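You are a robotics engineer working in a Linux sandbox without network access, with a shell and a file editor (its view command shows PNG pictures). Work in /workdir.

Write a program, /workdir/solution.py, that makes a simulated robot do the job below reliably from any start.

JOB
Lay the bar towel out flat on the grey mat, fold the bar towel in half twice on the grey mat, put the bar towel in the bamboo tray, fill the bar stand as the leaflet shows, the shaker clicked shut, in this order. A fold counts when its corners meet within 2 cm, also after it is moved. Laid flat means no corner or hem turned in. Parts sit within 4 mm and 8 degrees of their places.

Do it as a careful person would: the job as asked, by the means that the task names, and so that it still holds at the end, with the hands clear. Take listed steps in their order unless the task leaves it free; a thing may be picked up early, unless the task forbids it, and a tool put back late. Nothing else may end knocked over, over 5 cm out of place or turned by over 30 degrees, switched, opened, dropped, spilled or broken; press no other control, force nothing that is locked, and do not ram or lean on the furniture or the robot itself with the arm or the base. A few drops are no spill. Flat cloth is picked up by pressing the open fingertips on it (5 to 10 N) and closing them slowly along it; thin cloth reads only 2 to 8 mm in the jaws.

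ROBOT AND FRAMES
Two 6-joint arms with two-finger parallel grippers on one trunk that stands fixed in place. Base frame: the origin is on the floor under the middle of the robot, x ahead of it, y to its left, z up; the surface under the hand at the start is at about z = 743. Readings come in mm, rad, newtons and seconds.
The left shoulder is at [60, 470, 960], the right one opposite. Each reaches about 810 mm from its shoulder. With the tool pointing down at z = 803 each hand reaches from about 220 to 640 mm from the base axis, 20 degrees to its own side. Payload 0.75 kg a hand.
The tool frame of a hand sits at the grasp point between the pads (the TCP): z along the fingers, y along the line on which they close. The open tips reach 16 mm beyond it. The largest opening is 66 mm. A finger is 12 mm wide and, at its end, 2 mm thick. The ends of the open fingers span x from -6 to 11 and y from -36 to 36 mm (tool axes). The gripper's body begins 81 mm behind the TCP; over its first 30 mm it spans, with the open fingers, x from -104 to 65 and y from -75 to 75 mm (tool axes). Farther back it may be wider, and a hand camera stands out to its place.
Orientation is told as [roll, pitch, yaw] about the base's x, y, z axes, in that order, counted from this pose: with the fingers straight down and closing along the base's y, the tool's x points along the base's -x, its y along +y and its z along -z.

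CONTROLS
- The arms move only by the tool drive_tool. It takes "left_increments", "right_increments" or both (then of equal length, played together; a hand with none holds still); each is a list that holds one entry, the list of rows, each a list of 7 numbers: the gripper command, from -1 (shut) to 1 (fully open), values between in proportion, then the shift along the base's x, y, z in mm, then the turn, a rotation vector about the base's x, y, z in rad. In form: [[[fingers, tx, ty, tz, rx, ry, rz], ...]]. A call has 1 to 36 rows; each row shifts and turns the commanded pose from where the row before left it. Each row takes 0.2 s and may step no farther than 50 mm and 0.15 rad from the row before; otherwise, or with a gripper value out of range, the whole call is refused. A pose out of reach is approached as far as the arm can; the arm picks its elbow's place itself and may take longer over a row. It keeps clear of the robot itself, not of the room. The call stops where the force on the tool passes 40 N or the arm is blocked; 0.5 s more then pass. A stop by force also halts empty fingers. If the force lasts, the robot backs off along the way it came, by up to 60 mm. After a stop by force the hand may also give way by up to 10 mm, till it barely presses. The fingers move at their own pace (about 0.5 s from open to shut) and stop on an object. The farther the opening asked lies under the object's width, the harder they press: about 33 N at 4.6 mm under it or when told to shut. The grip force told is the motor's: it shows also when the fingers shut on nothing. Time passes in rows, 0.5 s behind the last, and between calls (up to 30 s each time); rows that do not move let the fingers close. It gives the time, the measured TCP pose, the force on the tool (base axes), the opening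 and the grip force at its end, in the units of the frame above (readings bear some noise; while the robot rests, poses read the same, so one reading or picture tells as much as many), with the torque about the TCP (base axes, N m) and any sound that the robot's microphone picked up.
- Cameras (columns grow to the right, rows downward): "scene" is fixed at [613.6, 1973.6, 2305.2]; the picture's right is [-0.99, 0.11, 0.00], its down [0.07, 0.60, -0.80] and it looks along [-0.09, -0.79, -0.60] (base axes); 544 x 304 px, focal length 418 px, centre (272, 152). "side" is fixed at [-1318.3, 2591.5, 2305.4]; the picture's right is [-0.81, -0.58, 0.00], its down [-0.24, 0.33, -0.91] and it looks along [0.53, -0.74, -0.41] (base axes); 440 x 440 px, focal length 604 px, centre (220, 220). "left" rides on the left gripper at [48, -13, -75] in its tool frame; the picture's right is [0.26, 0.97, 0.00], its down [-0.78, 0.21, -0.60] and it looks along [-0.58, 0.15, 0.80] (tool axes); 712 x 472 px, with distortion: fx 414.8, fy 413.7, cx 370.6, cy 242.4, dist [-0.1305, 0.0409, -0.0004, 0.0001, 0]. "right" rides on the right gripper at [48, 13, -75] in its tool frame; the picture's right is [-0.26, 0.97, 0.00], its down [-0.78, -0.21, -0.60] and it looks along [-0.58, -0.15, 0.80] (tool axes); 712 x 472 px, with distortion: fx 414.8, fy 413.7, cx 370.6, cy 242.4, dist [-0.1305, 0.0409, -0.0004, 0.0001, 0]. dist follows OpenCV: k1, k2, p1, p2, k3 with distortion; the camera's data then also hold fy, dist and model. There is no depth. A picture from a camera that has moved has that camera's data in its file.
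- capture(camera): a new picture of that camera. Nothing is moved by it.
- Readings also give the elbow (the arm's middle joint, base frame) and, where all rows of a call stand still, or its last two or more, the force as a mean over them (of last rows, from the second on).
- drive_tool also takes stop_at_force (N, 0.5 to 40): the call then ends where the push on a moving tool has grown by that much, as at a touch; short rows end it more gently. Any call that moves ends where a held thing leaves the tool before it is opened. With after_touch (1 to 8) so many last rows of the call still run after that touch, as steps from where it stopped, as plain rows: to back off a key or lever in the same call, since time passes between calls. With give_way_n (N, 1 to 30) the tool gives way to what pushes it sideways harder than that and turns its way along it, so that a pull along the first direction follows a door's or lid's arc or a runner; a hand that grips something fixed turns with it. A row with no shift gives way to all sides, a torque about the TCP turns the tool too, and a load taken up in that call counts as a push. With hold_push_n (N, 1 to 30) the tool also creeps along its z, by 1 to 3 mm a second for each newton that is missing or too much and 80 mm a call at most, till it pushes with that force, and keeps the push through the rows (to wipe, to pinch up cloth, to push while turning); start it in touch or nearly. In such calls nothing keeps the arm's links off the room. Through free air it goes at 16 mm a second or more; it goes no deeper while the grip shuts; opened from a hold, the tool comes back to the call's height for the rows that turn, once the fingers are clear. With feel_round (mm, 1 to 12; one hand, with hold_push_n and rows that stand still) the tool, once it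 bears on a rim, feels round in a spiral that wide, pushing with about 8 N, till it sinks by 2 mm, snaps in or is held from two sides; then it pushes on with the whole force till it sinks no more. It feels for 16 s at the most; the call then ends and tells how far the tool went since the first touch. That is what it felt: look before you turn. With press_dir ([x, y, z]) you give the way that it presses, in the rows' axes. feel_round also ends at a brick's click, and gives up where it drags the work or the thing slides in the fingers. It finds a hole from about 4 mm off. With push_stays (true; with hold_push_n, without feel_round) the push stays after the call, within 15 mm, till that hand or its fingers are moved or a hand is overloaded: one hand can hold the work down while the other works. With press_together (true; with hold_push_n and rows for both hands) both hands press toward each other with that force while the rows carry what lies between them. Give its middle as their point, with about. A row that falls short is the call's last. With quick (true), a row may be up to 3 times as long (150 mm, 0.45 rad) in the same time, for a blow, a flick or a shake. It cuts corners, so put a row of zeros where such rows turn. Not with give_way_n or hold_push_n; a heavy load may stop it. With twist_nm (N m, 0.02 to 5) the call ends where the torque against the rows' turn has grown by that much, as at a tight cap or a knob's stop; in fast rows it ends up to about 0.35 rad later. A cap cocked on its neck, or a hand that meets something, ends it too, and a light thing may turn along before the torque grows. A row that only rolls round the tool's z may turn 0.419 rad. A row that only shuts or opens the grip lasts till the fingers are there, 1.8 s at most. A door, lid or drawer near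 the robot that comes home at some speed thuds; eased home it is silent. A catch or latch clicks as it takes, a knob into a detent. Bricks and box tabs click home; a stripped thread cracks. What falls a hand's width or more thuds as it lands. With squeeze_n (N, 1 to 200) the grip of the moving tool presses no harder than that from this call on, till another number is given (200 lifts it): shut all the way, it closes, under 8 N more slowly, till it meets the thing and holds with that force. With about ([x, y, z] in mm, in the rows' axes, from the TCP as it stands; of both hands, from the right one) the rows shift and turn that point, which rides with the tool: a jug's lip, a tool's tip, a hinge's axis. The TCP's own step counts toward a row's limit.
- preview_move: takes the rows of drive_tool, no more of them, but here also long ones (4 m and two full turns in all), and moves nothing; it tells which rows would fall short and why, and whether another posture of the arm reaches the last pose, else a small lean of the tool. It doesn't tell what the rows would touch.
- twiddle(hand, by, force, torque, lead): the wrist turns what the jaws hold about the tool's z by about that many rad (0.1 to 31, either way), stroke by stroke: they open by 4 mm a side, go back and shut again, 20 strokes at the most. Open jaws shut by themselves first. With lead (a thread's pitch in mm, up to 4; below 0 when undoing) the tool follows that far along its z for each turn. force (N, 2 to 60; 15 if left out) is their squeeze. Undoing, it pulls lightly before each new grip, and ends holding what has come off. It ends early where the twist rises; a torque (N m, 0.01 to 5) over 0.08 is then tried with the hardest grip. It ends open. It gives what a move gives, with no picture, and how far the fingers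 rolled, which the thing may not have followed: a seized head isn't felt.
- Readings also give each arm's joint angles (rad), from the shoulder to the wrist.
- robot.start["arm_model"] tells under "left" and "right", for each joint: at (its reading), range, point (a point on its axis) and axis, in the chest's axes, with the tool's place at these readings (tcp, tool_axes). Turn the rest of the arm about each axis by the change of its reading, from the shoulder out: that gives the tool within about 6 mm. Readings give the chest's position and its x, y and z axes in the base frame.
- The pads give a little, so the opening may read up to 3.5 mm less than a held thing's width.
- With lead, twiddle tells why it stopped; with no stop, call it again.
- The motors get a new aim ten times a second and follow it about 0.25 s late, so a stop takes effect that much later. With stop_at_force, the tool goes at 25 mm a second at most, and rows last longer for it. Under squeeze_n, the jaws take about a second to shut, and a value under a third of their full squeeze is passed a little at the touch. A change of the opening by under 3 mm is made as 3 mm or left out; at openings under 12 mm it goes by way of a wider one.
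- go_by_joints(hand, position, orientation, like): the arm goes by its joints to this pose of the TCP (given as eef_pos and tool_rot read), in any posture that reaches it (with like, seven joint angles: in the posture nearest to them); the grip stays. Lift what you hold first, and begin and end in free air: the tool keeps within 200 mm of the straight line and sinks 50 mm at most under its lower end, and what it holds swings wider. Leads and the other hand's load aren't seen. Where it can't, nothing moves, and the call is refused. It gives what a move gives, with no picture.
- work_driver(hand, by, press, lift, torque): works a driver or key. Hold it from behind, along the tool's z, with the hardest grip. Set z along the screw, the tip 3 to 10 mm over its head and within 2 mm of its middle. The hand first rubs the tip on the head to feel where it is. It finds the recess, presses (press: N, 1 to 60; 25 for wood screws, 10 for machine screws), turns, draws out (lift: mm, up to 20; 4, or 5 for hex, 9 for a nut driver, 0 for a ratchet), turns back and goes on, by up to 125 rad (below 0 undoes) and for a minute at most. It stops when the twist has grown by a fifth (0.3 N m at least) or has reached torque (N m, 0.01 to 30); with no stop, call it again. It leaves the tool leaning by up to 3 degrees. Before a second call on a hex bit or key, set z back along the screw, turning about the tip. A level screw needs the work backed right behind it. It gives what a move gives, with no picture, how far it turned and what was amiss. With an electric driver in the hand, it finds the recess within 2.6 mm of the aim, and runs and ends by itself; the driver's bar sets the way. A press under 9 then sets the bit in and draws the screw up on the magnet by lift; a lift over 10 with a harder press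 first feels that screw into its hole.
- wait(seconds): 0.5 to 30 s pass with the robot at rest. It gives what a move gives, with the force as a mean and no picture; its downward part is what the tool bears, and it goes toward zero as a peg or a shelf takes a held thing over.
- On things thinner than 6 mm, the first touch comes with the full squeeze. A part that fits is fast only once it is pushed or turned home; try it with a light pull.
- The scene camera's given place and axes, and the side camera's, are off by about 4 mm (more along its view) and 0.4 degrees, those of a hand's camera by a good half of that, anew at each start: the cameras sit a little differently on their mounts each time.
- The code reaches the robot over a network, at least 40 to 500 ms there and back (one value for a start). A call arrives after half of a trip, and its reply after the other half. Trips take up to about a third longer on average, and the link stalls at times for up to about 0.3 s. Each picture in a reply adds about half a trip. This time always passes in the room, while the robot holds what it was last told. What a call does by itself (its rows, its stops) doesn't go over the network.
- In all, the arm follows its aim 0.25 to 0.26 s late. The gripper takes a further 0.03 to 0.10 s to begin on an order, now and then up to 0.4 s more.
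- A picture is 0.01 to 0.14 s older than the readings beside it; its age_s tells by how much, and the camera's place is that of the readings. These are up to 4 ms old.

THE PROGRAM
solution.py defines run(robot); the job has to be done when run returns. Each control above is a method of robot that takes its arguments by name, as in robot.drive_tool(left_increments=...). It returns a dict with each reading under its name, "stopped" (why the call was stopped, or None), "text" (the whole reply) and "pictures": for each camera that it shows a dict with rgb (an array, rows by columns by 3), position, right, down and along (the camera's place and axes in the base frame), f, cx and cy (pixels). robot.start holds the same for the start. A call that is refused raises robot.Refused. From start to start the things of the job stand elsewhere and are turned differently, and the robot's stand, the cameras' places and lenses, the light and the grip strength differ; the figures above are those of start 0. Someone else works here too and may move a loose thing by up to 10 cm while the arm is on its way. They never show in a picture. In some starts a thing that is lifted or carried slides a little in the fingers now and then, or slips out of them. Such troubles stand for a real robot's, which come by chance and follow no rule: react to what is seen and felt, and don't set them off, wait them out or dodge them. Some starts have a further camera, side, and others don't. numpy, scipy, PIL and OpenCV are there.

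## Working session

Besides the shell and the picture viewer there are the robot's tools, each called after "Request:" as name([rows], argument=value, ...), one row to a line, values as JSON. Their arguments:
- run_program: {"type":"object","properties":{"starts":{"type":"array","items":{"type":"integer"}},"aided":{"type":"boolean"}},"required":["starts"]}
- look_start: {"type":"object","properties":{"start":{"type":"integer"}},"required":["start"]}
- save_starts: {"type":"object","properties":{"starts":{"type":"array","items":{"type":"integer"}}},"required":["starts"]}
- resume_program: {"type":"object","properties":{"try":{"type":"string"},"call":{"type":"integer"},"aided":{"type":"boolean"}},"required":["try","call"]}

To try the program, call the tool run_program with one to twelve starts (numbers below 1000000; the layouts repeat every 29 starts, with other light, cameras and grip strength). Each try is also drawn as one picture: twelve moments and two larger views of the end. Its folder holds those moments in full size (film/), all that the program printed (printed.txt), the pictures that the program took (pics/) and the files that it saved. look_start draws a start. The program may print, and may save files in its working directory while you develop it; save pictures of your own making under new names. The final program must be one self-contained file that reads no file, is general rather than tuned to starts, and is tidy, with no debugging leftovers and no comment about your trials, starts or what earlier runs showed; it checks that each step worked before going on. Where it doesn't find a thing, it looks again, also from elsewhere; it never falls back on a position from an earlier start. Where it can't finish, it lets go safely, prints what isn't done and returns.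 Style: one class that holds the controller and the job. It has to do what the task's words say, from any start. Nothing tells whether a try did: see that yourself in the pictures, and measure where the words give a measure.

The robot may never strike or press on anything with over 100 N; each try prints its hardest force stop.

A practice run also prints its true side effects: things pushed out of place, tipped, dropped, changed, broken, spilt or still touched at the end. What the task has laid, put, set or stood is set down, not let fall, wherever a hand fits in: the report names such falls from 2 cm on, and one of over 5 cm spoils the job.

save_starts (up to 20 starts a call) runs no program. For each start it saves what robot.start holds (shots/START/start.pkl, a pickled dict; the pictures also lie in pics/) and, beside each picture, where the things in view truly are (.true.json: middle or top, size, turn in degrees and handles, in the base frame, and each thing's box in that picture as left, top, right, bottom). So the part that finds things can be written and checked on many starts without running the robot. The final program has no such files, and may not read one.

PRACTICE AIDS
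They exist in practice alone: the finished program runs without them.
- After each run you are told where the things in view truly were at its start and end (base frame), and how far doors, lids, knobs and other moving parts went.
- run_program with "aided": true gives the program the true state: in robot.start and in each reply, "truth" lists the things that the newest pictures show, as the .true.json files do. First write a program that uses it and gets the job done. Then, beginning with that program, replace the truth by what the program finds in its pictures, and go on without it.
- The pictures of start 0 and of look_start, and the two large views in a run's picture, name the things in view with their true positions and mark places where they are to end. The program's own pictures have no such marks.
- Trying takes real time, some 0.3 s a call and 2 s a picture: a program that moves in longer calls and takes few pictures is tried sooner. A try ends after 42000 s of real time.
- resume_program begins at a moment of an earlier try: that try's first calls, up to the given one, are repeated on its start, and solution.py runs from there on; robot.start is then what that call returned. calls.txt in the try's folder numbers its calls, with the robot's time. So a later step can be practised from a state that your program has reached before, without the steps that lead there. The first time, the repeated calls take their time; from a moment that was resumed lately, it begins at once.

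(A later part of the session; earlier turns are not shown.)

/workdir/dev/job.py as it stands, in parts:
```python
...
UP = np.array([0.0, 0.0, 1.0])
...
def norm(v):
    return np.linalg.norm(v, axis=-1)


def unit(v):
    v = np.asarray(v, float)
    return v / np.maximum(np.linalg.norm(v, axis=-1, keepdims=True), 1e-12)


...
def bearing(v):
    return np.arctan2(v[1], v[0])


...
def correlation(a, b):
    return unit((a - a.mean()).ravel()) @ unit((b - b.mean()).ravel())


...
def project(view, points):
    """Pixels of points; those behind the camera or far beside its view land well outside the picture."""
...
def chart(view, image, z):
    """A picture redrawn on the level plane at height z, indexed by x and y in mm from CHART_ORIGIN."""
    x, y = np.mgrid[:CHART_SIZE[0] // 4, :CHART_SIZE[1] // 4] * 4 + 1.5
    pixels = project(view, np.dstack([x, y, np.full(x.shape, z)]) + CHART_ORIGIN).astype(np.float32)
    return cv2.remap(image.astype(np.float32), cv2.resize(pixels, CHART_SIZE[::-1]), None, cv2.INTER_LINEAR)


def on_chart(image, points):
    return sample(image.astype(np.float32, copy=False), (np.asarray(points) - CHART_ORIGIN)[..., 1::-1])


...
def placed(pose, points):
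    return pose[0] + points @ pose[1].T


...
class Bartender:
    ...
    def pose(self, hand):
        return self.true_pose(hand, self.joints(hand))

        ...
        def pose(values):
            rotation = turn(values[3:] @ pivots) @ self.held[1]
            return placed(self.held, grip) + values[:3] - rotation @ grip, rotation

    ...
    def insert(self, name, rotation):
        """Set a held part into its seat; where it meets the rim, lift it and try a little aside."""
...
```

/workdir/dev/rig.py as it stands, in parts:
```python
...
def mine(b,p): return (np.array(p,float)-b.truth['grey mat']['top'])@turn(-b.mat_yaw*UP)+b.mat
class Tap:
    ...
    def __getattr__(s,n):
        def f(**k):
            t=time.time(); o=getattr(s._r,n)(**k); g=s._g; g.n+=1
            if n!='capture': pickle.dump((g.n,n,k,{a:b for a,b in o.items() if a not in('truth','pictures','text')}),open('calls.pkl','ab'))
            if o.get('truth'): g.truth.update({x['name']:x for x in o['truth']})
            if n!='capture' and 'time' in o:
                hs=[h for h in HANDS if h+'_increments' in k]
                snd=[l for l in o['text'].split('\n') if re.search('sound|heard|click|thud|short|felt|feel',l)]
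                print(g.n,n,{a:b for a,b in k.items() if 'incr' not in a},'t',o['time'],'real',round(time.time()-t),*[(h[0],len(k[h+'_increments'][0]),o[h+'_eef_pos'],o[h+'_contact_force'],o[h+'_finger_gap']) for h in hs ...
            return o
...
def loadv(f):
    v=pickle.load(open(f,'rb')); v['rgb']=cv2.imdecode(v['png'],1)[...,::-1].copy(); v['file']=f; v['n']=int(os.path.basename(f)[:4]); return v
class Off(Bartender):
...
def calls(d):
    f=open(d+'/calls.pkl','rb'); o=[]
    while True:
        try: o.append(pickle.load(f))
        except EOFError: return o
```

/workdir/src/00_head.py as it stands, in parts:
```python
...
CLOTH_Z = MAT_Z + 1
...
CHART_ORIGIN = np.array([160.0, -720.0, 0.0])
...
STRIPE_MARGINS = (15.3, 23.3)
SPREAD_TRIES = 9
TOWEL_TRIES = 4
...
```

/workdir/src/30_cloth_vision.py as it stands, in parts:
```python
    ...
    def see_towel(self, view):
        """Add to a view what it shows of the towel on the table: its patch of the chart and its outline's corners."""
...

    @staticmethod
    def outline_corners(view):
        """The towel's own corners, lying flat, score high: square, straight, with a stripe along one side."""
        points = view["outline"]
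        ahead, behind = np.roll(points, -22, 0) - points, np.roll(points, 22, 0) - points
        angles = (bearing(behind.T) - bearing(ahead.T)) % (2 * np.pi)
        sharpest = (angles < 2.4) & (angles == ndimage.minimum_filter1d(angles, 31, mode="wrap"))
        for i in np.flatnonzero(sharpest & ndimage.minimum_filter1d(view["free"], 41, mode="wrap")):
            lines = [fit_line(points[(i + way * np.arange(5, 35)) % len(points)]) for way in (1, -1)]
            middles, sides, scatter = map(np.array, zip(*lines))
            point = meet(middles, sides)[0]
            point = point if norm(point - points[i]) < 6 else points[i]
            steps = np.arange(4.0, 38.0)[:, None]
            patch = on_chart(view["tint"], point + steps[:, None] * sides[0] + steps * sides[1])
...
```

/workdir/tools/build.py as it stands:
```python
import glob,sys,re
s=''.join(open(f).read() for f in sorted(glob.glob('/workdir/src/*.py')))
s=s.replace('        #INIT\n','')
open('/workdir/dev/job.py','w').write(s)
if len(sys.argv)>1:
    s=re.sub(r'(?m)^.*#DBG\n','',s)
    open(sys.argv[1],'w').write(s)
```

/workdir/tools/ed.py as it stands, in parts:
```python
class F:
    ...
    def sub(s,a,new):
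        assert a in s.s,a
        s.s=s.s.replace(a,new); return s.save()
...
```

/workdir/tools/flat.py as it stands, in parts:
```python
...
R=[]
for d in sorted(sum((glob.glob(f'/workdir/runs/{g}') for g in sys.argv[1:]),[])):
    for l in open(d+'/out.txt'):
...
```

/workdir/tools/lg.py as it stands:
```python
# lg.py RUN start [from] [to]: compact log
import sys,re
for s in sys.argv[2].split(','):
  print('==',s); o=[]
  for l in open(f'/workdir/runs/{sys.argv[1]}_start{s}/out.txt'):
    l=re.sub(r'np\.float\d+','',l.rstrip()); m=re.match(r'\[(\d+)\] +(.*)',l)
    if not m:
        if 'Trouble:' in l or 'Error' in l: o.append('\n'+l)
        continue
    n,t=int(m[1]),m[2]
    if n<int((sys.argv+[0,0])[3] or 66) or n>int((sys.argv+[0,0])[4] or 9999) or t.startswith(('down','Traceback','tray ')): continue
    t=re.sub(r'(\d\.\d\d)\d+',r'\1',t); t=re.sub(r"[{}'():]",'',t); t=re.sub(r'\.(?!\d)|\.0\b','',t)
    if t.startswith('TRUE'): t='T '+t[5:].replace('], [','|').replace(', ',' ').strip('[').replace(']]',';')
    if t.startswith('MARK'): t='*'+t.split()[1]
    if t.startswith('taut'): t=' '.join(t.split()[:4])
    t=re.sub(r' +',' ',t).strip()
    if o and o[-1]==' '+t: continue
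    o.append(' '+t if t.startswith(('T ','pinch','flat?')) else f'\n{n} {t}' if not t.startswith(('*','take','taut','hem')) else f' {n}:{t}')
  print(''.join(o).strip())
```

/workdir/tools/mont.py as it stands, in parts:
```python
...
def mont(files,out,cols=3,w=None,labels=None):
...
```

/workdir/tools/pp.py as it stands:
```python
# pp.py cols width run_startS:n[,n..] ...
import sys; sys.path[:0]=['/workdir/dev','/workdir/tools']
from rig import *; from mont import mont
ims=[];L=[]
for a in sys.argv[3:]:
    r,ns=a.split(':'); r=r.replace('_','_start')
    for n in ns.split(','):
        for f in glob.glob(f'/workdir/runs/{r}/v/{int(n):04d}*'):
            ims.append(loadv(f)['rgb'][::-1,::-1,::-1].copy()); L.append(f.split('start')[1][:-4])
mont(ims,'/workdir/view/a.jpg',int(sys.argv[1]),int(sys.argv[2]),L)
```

View /workdir/view/a.jpg

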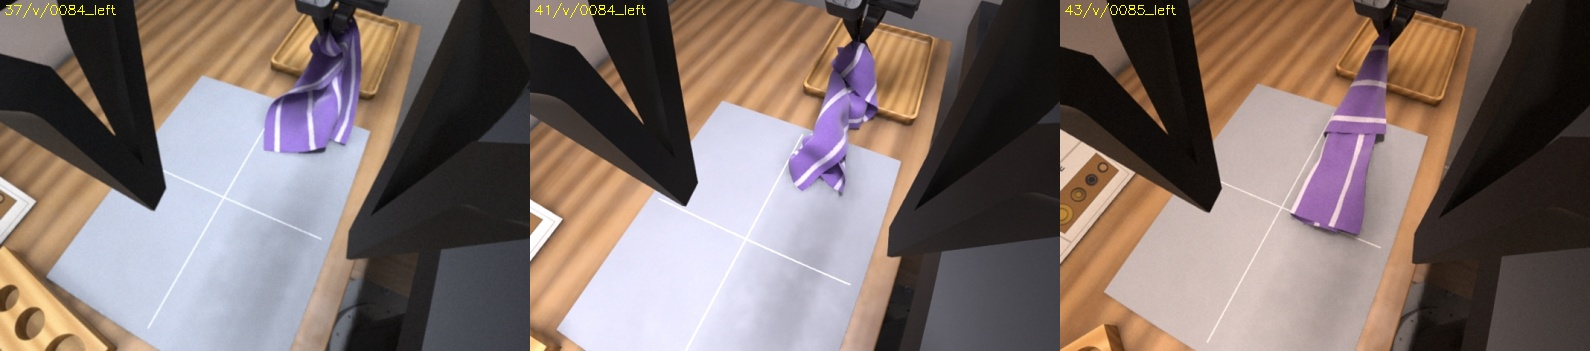

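```bash
cd /workdir && cat > tools/anyc.py <<'E'
# anyc.py RUNGLOB [maxlen]: the view before each 'any corner' with the fingertips' places, and the trail length
import sys,re; sys.path[:0]=['/workdir/dev','/workdir/tools']
from rig import *; from mont import mont
ims=[];L=[]
for d in sorted(glob.glob(f'/workdir/runs/{sys.argv[1]}')):
    b=Off(d); C={c[0]:c for c in calls(d)}; T=open(d+'/out.txt').read().split('\n')
    for i,l in enumerate(T):
        m=re.match(r'\[(\d+)\] any corner (\S+)',l)
        if not m: continue
        n=int(m[1]); e=re.search(r'end len (\d+)',T[i+2]); ln=int(e[1]) if e else 0; gap=T[i+1].split()[-1][:-1]
        if not float(sys.argv[2])<=ln<float(sys.argv[3]): continue
        f=[f for f in sorted(glob.glob(d+'/v/*right*')) if int(os.path.basename(f)[:4])<=n][-1]; v=loadv(f)
        b.now=C[n+3][3]; P=b.pose('right'); im=v['rgb'][...,::-1].copy()
        q=project(v,placed(P,np.array([[3.5,33,19],[3.5,-33,19]])))
        for p in q: cv2.circle(im,tuple(p.astype(int).tolist()),3,(0,0,255),-1)
        for p in v['truth']['bar towel']['own_corners']: cv2.circle(im,tuple(project(v,mine(b,p)).astype(int).tolist()),3,(0,255,255),1)
        c=(q.mean(0)*.5+project(v,b.see_towel(v)['middle'])*.5).astype(int)+200; im=cv2.copyMakeBorder(im,200,200,200,200,0); H=135
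        ims.append(im[c[1]-H:c[1]+H,c[0]-H:c[0]+H][::-1,::-1].copy()); L.append(f"{d.split('start')[1]}:{n} s{m[2][:4]} g{gap} L{ln}")
print(len(ims)); mont(ims[:24],'/workdir/view/a.jpg',6,300,L[:24])
E
python3 tools/anyc.py '067_*' 0 500
```

```text
20
```

View /workdir/view/a.jpg

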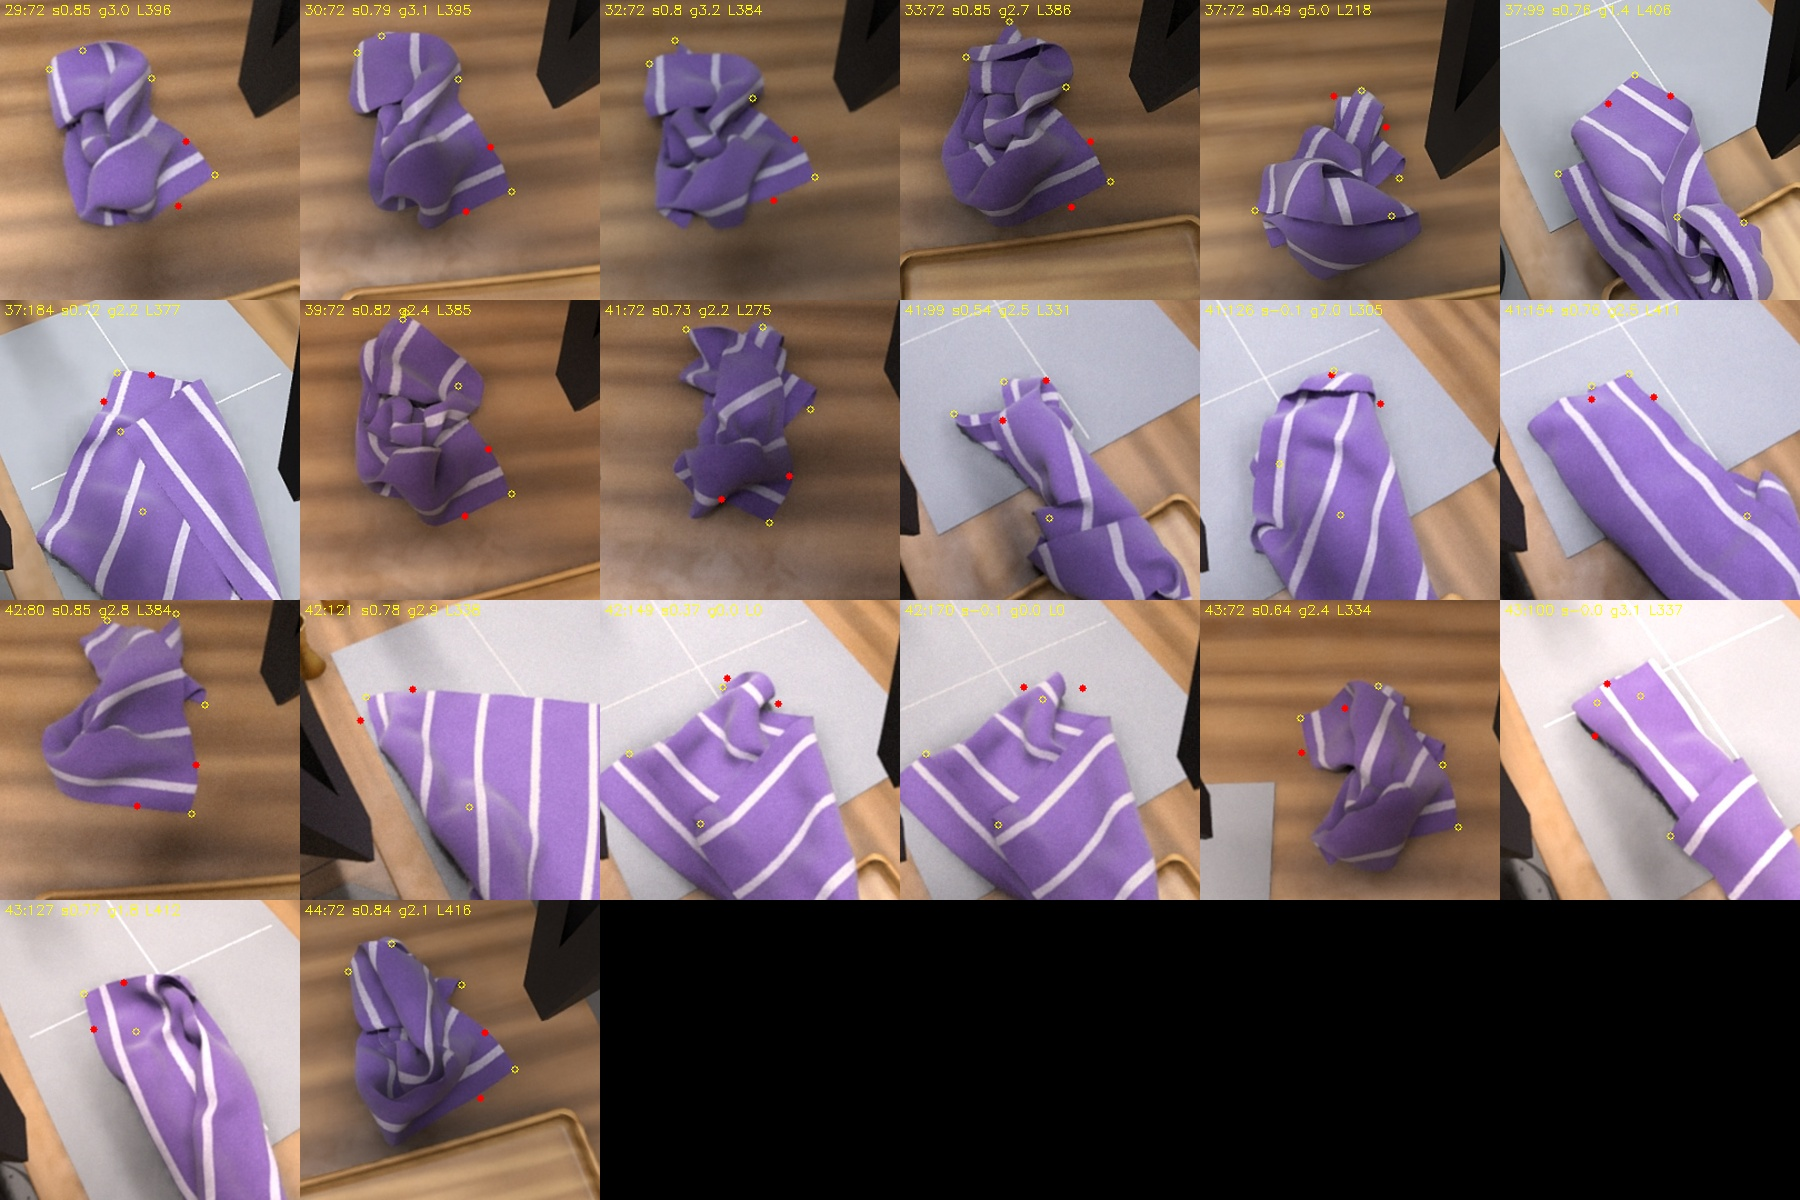

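```bash
cd /workdir && python3 tools/pp.py 4 460 067_39:91,93,105,107,119,120,149,150 067_44:98,100,113,117 067_42:92,94,106,115
```

```text
(no output)
```

View /workdir/view/a.jpg

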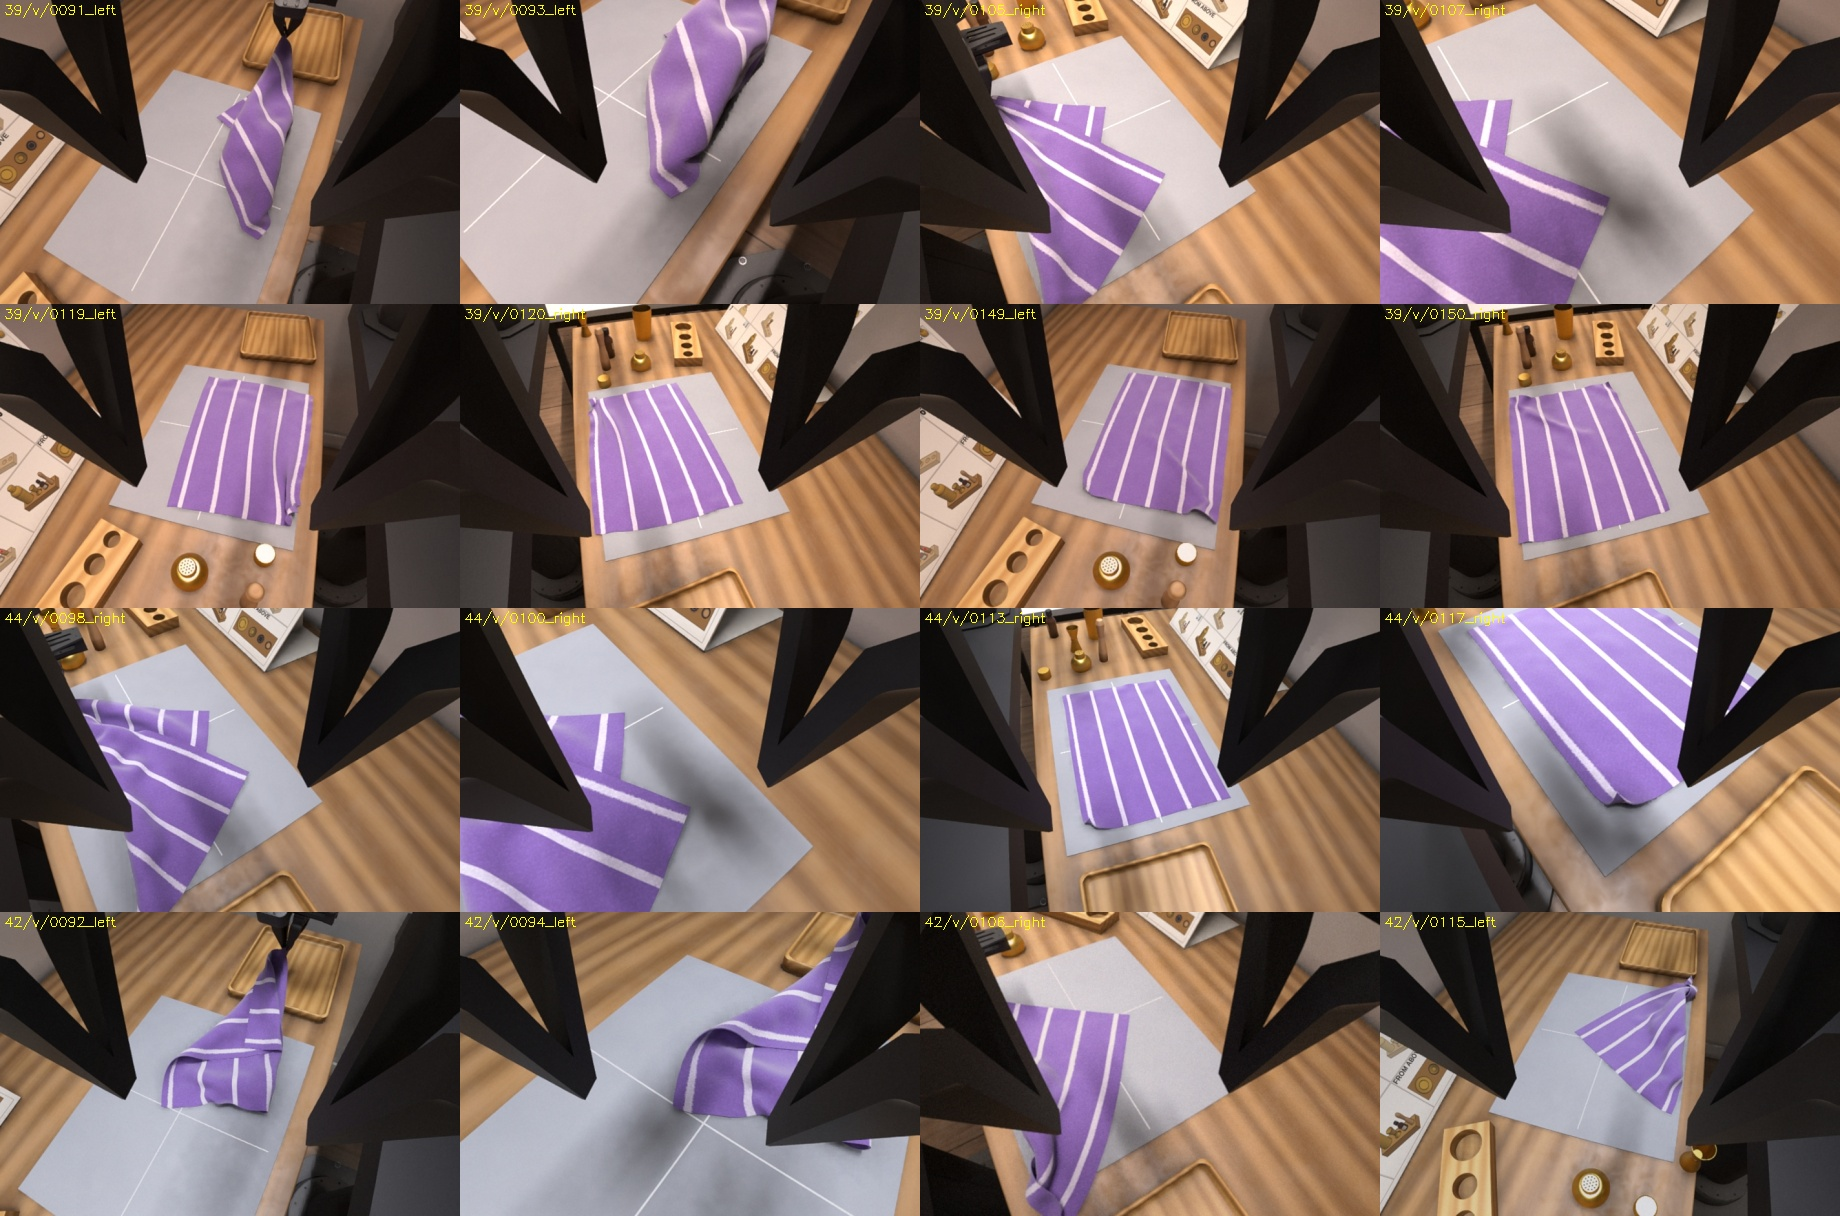

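```bash
cd /workdir && cat > tools/heads.py <<'E'
import sys,re; sys.path[:0]=['/workdir/dev','/workdir/tools']
from rig import *
for d in sorted(sum((glob.glob(f'/workdir/runs/{g}') for g in sys.argv[1:]),[])):
    b=Off(d); C={c[0]:c for c in calls(d)}; T=open(d+'/out.txt').read().split('\n'); o={}; laid=0; way=''
    for i,l in enumerate(T):
        m=re.match(r'\[(\d+)\] take (\w+) (\S+)',l)
        if m:
            b.now=C[int(m[1])+3][3]; R=b.pose(m[2])[1]; o[m[2]]=(m[3],int(np.degrees(bearing(-R[:,0]))),round(float(np.arcsin(-R[2,0])),2),C[int(m[1])+4][3][m[2]+'_finger_gap'])
        if ' flap ' in l: way=l.split()[2]
        if ' taut ' in l: taut=round(float(l.split()[2])-float(l.split()[3]))
        if 'MARK laid' in l: laid=1
        if 'TRUE' in l and laid and o:
            C4=np.array(eval(l[l.index('[['):l.index(']]')+2]),float); I=[(C4@[w,s,0]).argmax() for w in(-1,1) for s in(1,-1)]; D=C4[I]; u=unit(D[2]-D[3]); v=np.cross(u,UP)
            e=[int(norm([(D[k]-D[k+2])@v+274,(D[k]-D[k+2])@u,D[k,2]])) for k in (0,1)]
            print(d.split('runs/')[1].replace('_start','_'),l.split()[0],way,*o.get('left',''),'|',*o.get('right',''),'| taut',taut,e,l.split(']]')[1].split()[0]); o={}
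        if 'TRUE' in l: laid=0
E
python3 tools/heads.py '049_*' '060_*' '067_*'
```

```text
049_0 [111] 1 0.87 -60 0.0 6.4 | 0.74 94 0.01 8.0 | taut -3 [1, 18] 1.0
049_0 [141] 1 0.85 -88 0.56 3.6 | 0.82 90 0.05 2.0 | taut -4 [8, 2] 1.0
049_1 [111] 1 0.87 -48 0.0 5.6 | 0.85 122 -0.0 4.0 | taut -3 [2, 8] 0.98
049_10 [120] 1 0.76 -73 0.0 1.7 | 0.83 123 -0.0 2.0 | taut -4 [7, 4] 0.99
049_13 [119] 1 0.85 -59 0.3 2.3 | 0.83 121 0.01 4.2 | taut -3 [6, 4] 0.98
049_4 [111] 1 0.87 -64 0.01 7.4 | 0.86 118 0.01 2.5 | taut -1 [4, 12] 0.98
049_8 [200] 1 0.86 -33 0.0 1.9 | 0.89 121 0.0 7.4 | taut 0 [18, 6] 1.0
049_8 [230] 1 0.8 -90 0.5 7.4 | 0.81 89 0.34 9.0 | taut -11 [87, 29] 0.96
049_8 [260] 1 0.18 -140 0.0 2.2 | 0.85 145 -0.25 2.6 | taut -3 [110, 80] 0.72
049_8 [290] 1 0.73 -114 0.0 4.2 | 0.86 89 0.0 3.2 | taut -3 [66, 24] 0.86
060_31 [125] -1 0.78 -100 0.6 2.0 | 0.78 52 0.0 1.7 | taut 0 [274, 176] 0.47
060_31 [171] -1 0.8 -113 -0.0 10.2 | 0.77 56 0.01 1.7 | taut -1 [6, 9] 1.0
060_31 [301] -1 0.79 -96 0.3 3.2 | 0.83 55 0.0 2.0 | taut -5 [69, 54] 0.87
060_31 [518] 1 0.87 -31 0.0 0.8 | 0.84 169 0.0 6.3 | taut 1 [54, 90] 0.79
060_31 [627] -1 0.64 -124 0.0 7.6 | 0.61 50 0.01 1.8 | taut -3 [9, 6] 1.0
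060_31 [760] 1 0.47 -54 0.06 1.8 | 0.84 170 0.0 2.7 | taut -7 [27, 111] 0.73
060_31 [1000] -1 0.86 -75 -0.0 3.2 | 0.75 49 0.01 6.2 | taut -11 [87, 33] 0.82
060_34 [138] 1 0.73 -56 -0.0 1.7 | 0.82 119 0.0 3.1 | taut -2 [9, 8] 1.0
060_34 [232] 1 0.86 -57 -0.0 1.9 | 0.85 121 -0.0 1.7 | taut -2 [4, 9] 1.0
060_34 [461] -1 0.81 -131 0.0 2.6 | 0.85 53 -0.01 7.7 | taut -10 [20, 10] 0.98
060_34 [538] 1 0.88 -48 -0.01 7.1 | 0.83 -47 -0.0 1.7 | taut -26 [8, 27] 0.99
060_35 [111] 1 0.85 -50 -0.0 2.0 | 0.77 125 0.0 3.9 | taut -5 [5, 6] 0.99
060_35 [244] 1 0.82 -55 0.1 4.2 | 0.85 167 -0.0 44.8 | taut -2 [33, 101] 0.83
060_35 [563] -1 0.25 -100 0.31 2.5 | 0.75 72 -0.0 2.0 | taut -7 [37, 20] 0.92
060_35 [764] 1 0.41 -94 0.56 2.8 | 0.85 58 -0.0 2.2 | taut 0 [112, 137] 0.47
060_35 [885] -1 0.56 -136 -0.0 2.8 | -0.43 85 -0.0 3.1 | taut 3 [276, 106] 0.44
060_35 [940] -1 0.72 -117 0.0 7.0 | 0.44 18 0.0 7.0 | taut -4 [14, 47] 0.86
060_36 [111] 1 0.84 -70 0.05 5.8 | 0.83 124 0.0 3.2 | taut -4 [5, 12] 0.99
060_36 [425] -1 0.87 -108 -0.0 10.7 | 0.71 -23 0.0 24.2 | taut -2 [274, 275] 0.27
060_36 [526] -1 0.74 -120 -0.0 2.6 | 0.85 48 0.0 7.4 | taut -7 [13, 4] 0.99
060_36 [980] -1 0.85 -118 0.0 9.7 | 0.81 55 0.0 6.0 | taut -2 [8, 24] 0.96
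060_36 [1190] -1 0.7 -137 0.0 2.2 | 0.86 56 -0.0 5.9 | taut 0 [29, 9] 0.96
060_36 [1408] -1 -0.68 -24 -0.01 3.4 | 0.87 53 0.0 7.8 | taut 0 [168, 73] 0.78
060_38 [111] 1 0.89 -50 -0.0 1.5 | 0.84 119 0.0 4.2 | taut -1 [4, 4] 1.0
060_38 [288] -1 0.84 -93 0.3 6.8 | 0.77 60 0.01 1.9 | taut -4 [19, 8] 0.94
060_38 [410] -1 0.85 -122 -0.0 7.2 | 0.78 56 0.0 9.1 | taut -1 [15, 15] 0.99
060_38 [664] -1 0.49 -106 0.0 1.9 | 0.7 55 0.0 1.9 | taut -7 [11, 18] 0.99
060_38 [841] -1 0.74 -119 -0.0 1.9 | 0.41 -1 -0.0 7.2 | taut -5 [6, 61] 0.86
060_38 [941] -1 0.53 36 -0.0 1.5 | 0.76 60 -0.0 1.9 | taut -22 [32, 81] 0.89
060_40 [111] -1 0.87 -113 -0.0 1.9 | 0.82 60 0.0 1.9 | taut -3 [274, 156] 0.54
060_40 [164] 1 0.88 -61 0.05 6.3 | 0.81 115 0.0 4.1 | taut -4 [13, 7] 1.0
060_40 [681] -1 -0.08 -87 0.4 3.6 | 0.66 62 0.01 2.4 | taut -1 [47, 59] 0.84
067_29 [113] 1 0.86 -65 0.1 2.8 | 0.81 120 -0.0 4.2 | taut -1 [2, 10] 0.98
067_30 [113] 1 0.86 -58 0.0 1.6 | 0.67 89 -0.0 2.0 | taut -5 [5, 12] 0.98
067_32 [113] 1 0.82 -59 -0.0 3.7 | 0.83 120 -0.0 3.5 | taut -1 [2, 3] 0.99
067_33 [122] 1 0.91 -62 0.05 7.6 | 0.83 123 0.0 3.6 | taut -4 [4, 8] 0.98
067_37 [140] 1 0.8 -37 -0.0 2.0 | 0.83 172 0.0 2.9 | taut -3 [62, 82] 0.78
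067_39 [120] 1 0.74 -14 0.01 2.4 | 0.87 123 -0.0 3.1 | taut -16 [52, 31] 0.9
067_43 [168] -1 0.88 -129 -0.0 8.4 | 0.78 60 -0.01 1.8 | taut 0 [9, 8] 0.99
067_44 [113] 1 0.87 -54 -0.0 1.8 | 0.84 -54 0.0 8.6 | taut -20 [4, 33] 0.98
```

```bash
cd /workdir; python3 tools/lg.py 060 31,40 60 130; ls runs/060_start31/v | sed -n '30,45p' | paste -sd' '; ls runs/060_start40/v | sed -n '30,42p' | paste -sd' '
```

```text
== 31
62 bar stand 100, tin 91, dome 96, cap 81, jigger 90, bottle 90, muddler 87
62 [] 62:*cal
65 RECT [183 191] 115 T 214 -387 -2|303 -341 10|268 -268 -2|100 -378 -2; 0.18 812
70 any corner 0.85 pinch right 2.4
82 end len 397.59 score 0.04 T -60 -72 1|-10 27 1|-8 -197 1|-56 -386 103; 0.34 846
89 end len 395.29 score -0.21 T -68 -78 1|-16 30 4|-40 -163 1|-48 -384 104; 0.31 847
96 end len 406.67 score 0.68 T -71 -113 1|40 29 4|-46 -163 1|-67 -382 104; 0.32 847 98:take left 0.78 pinch left 2 105:taut 370.19 372 False
110 flap -1 [ 0.8 -0.8 -5.4 -1.6] T -96 6 11|108 128 65|-86 -148 3|122 -285 19; 0.54 808 110:*W 112:take right 0.78 pinch right 1.7 119:taut 311.23 311.2 False 122:*laid
125 RECT [211 320] 177 T -88 -85 1|-169 137 11|-165 -200 2|93 -204 25; 0.47 775
130 any corner 0.88
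job.Trouble: the towel does not lie flat
== 40
62 bar stand 99, tin 84, dome 94, cap 83, jigger 73, bottle 86, muddler 84
62 [] 62:*cal
65 RECT [178 150] 64 T 219 -403 -2|301 -363 5|218 -273 -2|139 -398 -2; 0.18 812
70 any corner 0.8 pinch right 2.6
82 end len 396.49 score 0.85 T -77 -15 22|-59 77 1|-14 -124 1|-60 -336 107; 0.35 850 84:take left 0.87 pinch left 1.9 91:taut 371 372 False
96 flap -1 [ 1.2 -0.8 -5.5 -2.1] T -75 43 1|107 151 34|-91 -146 1|130 -262 14; 0.55 795 96:*W 98:take right 0.82 pinch right 1.9 105:taut 336.78 340 False 108:*laid
111 RECT [219 345] 163 T -116 -47 1|-161 157 1|-164 -203 2|101 -185 18; 0.54 773
116 any corner 0.85 pinch right 3.4
128 end len 398.97 score -0.65 T 44 82 9|-37 -41 1|-57 -343 89|-12 -124 1; 0.38 841
job.Trouble: the towel does not lie flat
0062_left.pkl 0064_left.pkl 0065_right.pkl 0067_right.pkl 0069_right.pkl 0082_left.pkl 0089_left.pkl 0096_left.pkl 0098_left.pkl 0110_right.pkl 0112_right.pkl 0124_left.pkl 0125_right.pkl 0127_right.pkl 0129_right.pkl 0142_left.pkl
0062_left.pkl 0064_left.pkl 0065_right.pkl 0067_right.pkl 0069_right.pkl 0082_left.pkl 0084_left.pkl 0096_right.pkl 0098_right.pkl 0110_left.pkl 0111_right.pkl 0113_right.pkl 0115_right.pkl
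```

```bash
cd /workdir && python3 tools/pp.py 4 440 060_31:96,98,110,124 060_40:82,84,96,110 067_43:139,141,153,167
```

```text
(no output)
```

View /workdir/view/a.jpg

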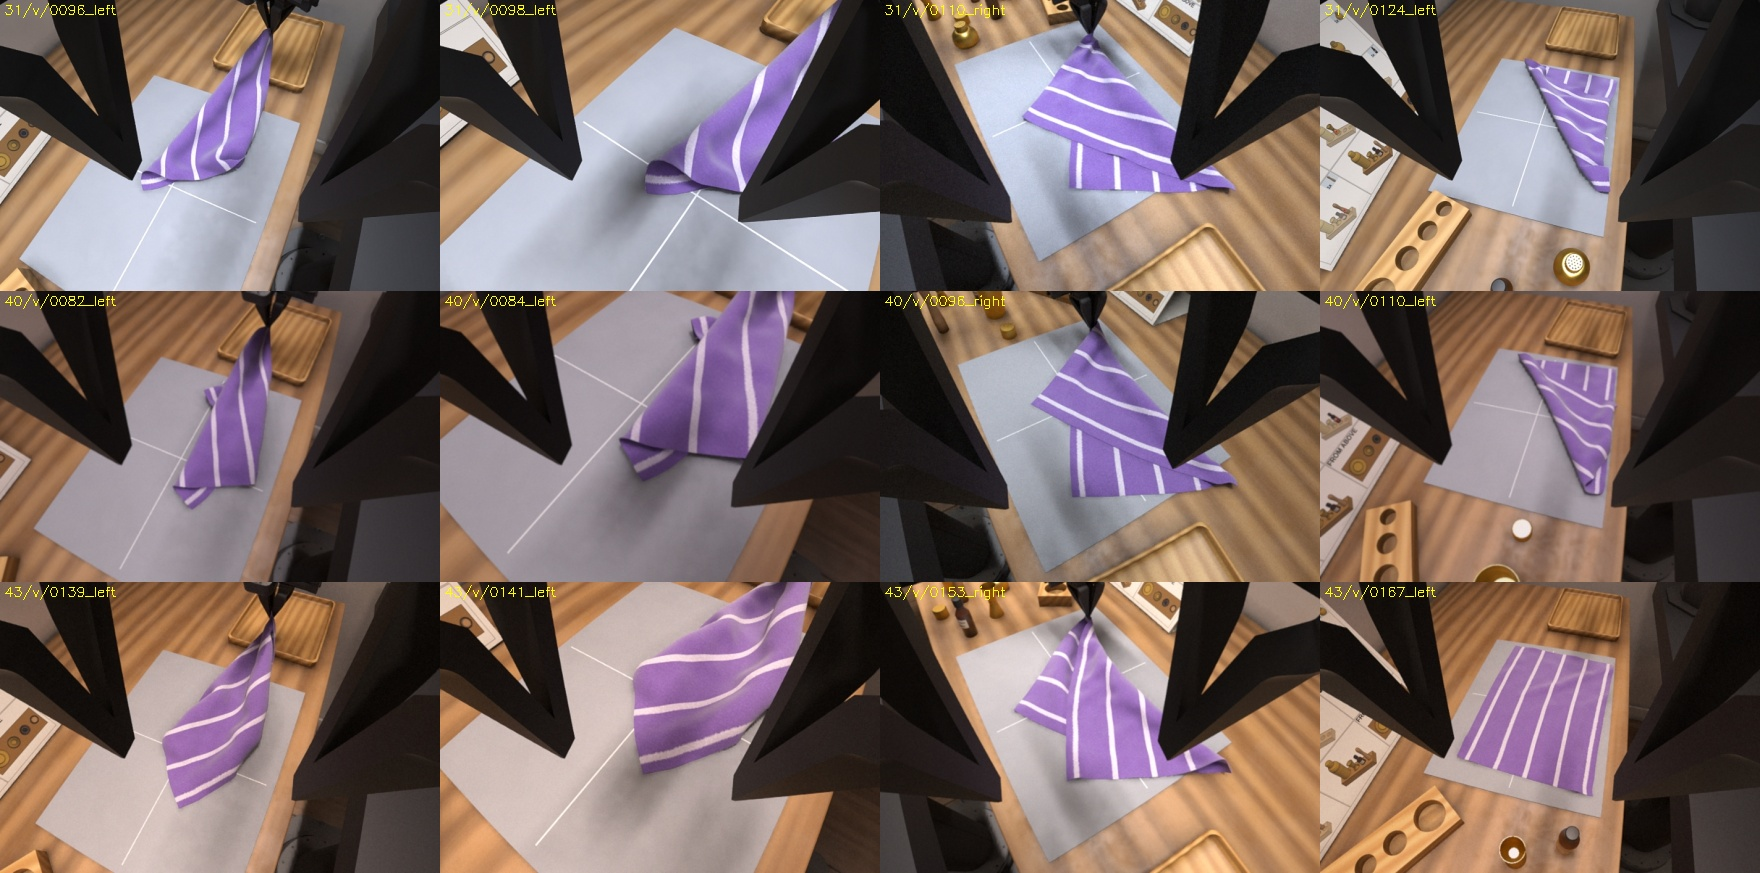

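```bash
cd /workdir && python3 - <<'E'
import sys; sys.path.insert(0,'tools')
from ed import F
f=F('30_cloth_vision.py')
f.sub('''    @staticmethod
    def stripe_direction''','''    @staticmethod
    def open_length(view, corner):
        """How far from a corner, along its hems, the stripes show that the towel lies flat and uncovered."""
        for length in range(40, 100, 5):
            depth = np.arange(5.0, length - 5)
            points = corner["point"] + np.outer(depth, corner["short"]) + np.outer(length - depth, corner["long"])
            off = (depth - corner["margin"] + 25 + np.arange(-3, 4)[:, None] * length / 80) % STRIPE_PITCH - 25
            if max(correlation(on_chart(view["tint"], points), -np.exp(-(row / 4.5) ** 2)) for row in off) < 0.6:
                break
        return length

    @staticmethod
    def stripe_direction''')
F('00_head.py').sub('SPREAD_TRIES','STRIPE_PITCH = 58.85\nSPREAD_TRIES')
E
python3 tools/build.py
cat > tools/ends.py <<'E'
import sys,re; sys.path[:0]=['/workdir/dev','/workdir/tools']
from rig import *; from mont import mont
R=[]
for d in sorted(sum((glob.glob(f'/workdir/runs/{g}') for g in sys.argv[1:]),[])):
    b=Off(d)
    for l in open(d+'/out.txt'):
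        m=re.match(r'\[(\d+)\] end len (\S+)',l)
        if not m or float(m[2])<350: continue
        v=b.see_towel(loadv(glob.glob(f'{d}/v/{int(m[1]):04d}*')[0])); c=max(v['corners'],key=lambda c:c['point'][1]+25*c['score'])
        o=b.open_length(v,c); im=chart(v,v['rgb'],CLOTH_Z).astype(np.uint8)[...,::-1]; p=(c['point']-CHART_ORIGIN).astype(int)+200
        im=cv2.copyMakeBorder(im,200,200,200,200,0)[p[0]-80:p[0]+80,p[1]-140:p[1]+20].transpose(1,0,2)[:,::-1].copy()
        R.append(((c['score']>.55)*100+o,im,f"{d.split('runs/0')[1].replace('_start','_')}:{m[1]} {int(100*c['score'])} o{o}"))
R.sort(key=lambda r:r[0]); print(len(R)); mont([r[1] for r in R],'/workdir/view/a.jpg',11,175,[r[2] for r in R])
E
python3 tools/ends.py '049_*' '060_*' '067_*'
```

```text
77
```

View /workdir/view/a.jpg

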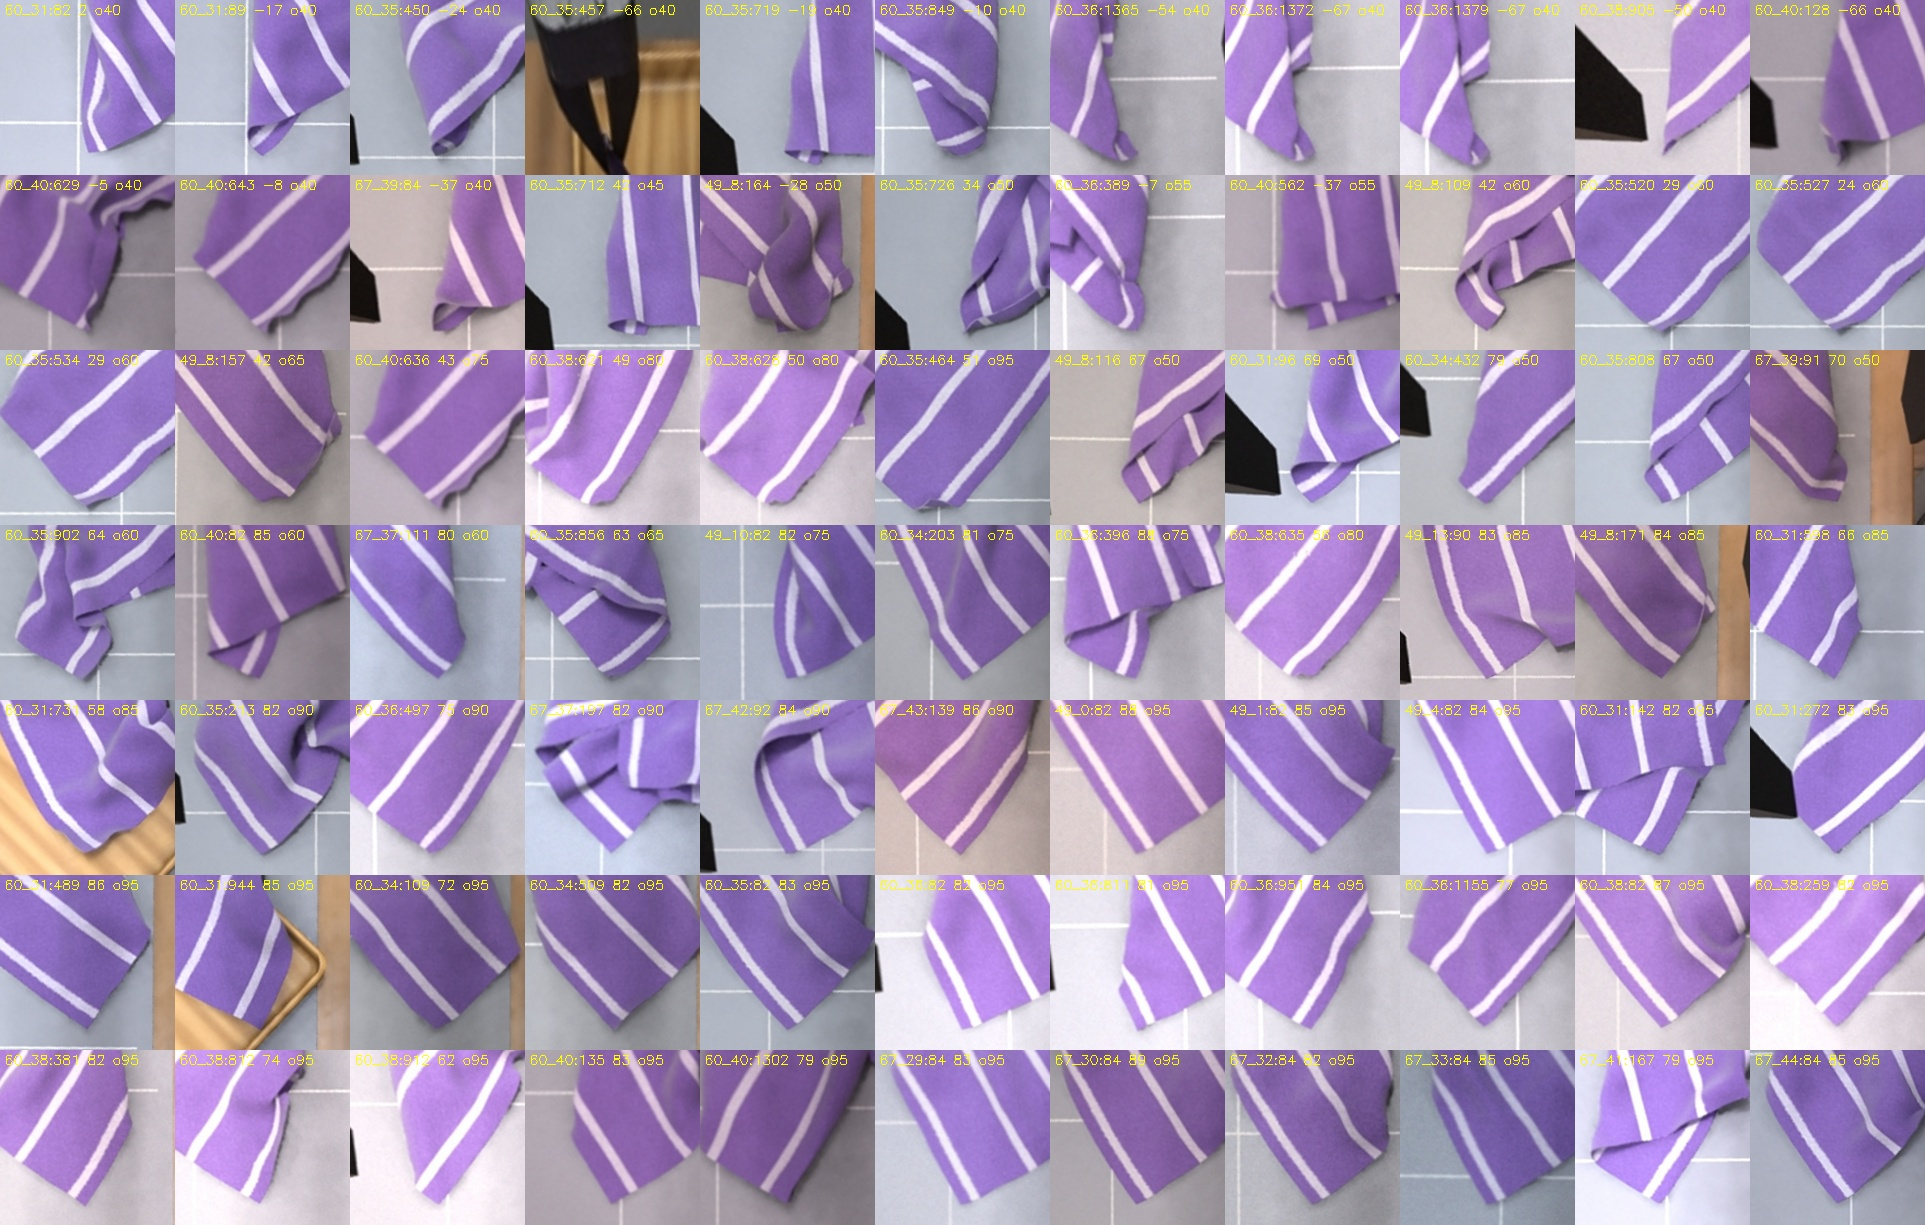

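```bash
cd /workdir && ls runs/067_start32/v | tail -9 | paste -sd' '; grep -E '^(16[1-9]|17[0-7]) ' runs/067_start32/moves.txt | cut -c1-210; grep -E '^(16[2-9]) ' runs/067_start29/moves.txt | cut -c1-200;  python3 tools/pp.py 3 560 067_32:160,169,181 067_43:209,227 067_44:181
```

```text
0150_right.pkl 0154_left.pkl 0155_right.pkl 0158_right.pkl 0160_right.pkl 0169_right.pkl 0179_right.pkl 0181_right.pkl 0183_right.pkl
161 drive_tool {} t 285.2 real 2 ('r', 10, [379.2, -238.9, 834.0], [-4.2, -1.2, 1.2], 32.9)  
162 drive_tool {} t 286.2 real 1 ('r', 2, [380.6, -236.8, 776.9], [-0.6, -0.4, 2.1], 32.9)  
163 drive_tool {} t 287.1 real 1 ('r', 1, [381.6, -237.5, 766.2], [1.0, 0.2, 2.7], 32.9)  
164 drive_tool {'hold_push_n': 5.5, 'press_dir': [0, 0, -1]} t 289.6 real 11 ('r', 10, [382.3, -231.3, 761.9], [-4.5, -7.2, 9.6], 0.0)  
165 drive_tool {} t 290.6 real 5 ('r', 2, [375.5, -231.2, 775.2], [1.8, 1.5, -2.6], 0.0)  
166 drive_tool {} t 291.8 real 2 ('r', 2, [374.5, -231.7, 775.6], [1.0, -0.1, -3.4], 20.0)  
167 drive_tool {} t 293.4 real 1 ('r', 5, [374.3, -230.1, 842.9], [0.5, 0.1, -3.1], 65.5)  
168 drive_tool {} t 296.2 real 2 ('r', 10, [307.7, -294.0, 920.3], [3.6, 1.8, -0.8], 65.5)  
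170 drive_tool {} t 299.0 real 2 ('r', 10, [380.3, -239.6, 836.1], [-3.0, -1.0, 1.3], 32.7)  
171 drive_tool {} t 300.0 real 1 ('r', 2, [379.0, -239.9, 775.8], [-0.4, -0.2, 2.3], 32.7)  
172 drive_tool {} t 300.8 real 1 ('r', 1, [378.1, -241.0, 765.3], [-2.4, -1.6, 2.3], 32.7)  
173 drive_tool {'hold_push_n': 5.5, 'press_dir': [0, 0, -1]} t 303.4 real 12 ('r', 10, [380.1, -246.7, 758.0], [-8.7, -24.6, 7.2], 14.3)  
174 drive_tool {} t 304.4 real 5 ('r', 2, [373.4, -232.7, 776.7], [1.2, -0.8, -2.2], 2.1)  
175 drive_tool {} t 310.2 real 28 ('r', 26, [383.9, -502.4, 772.3], [0.4, 1.5, 6.2], 2.1)  
176 drive_tool {} t 311.6 real 6 ('r', 4, [382.2, -511.9, 771.2], [1.2, 4.2, 11.7], 36.1)  
177 drive_tool {} t 313.0 real 4 ('r', 4, [374.8, -516.2, 821.1], [-0.1, 0.8, -3.0], 36.3)  
162 drive_tool {} t 313.5 real 2 ('r', 10, [387.0, -232.4, 835.1], [-3.5, -1.9, 0.6], 33.0)  
163 drive_tool {} t 314.6 real 1 ('r', 2, [386.5, -232.6, 778.3], [0.4, 1.2, 2.1], 33.0)  
164 drive_tool {} t 315.5 real 1 ('r', 1, [385.8, -232.3, 766.5], [-3.5, -1.3, 2.7], 33.0)  
165 drive_tool {'hold_push_n': 5.5, 'press_dir': [0, 0, -1]} t 318.1 real 9 ('r', 10, [388.7, -224.3, 761.8], [-4.7, -8.0, 12.3], 6.3)  
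166 drive_tool {} t 319.2 real 5 ('r', 2, [383.0, -224.4, 773.6], [-0.4, -0.6, -3.2], 4.1)  
167 drive_tool {} t 324.7 real 26 ('r', 24, [402.5, -470.8, 768.7], [-0.6, 2.3, 6.4], 4.0)  
168 drive_tool {} t 326.2 real 9 ('r', 4, [402.7, -481.6, 770.1], [0.6, 3.8, 11.0], 35.6)  
169 drive_tool {} t 327.6 real 6 ('r', 4, [394.1, -485.3, 817.3], [-0.6, 0.7, -3.9], 35.8)  
```

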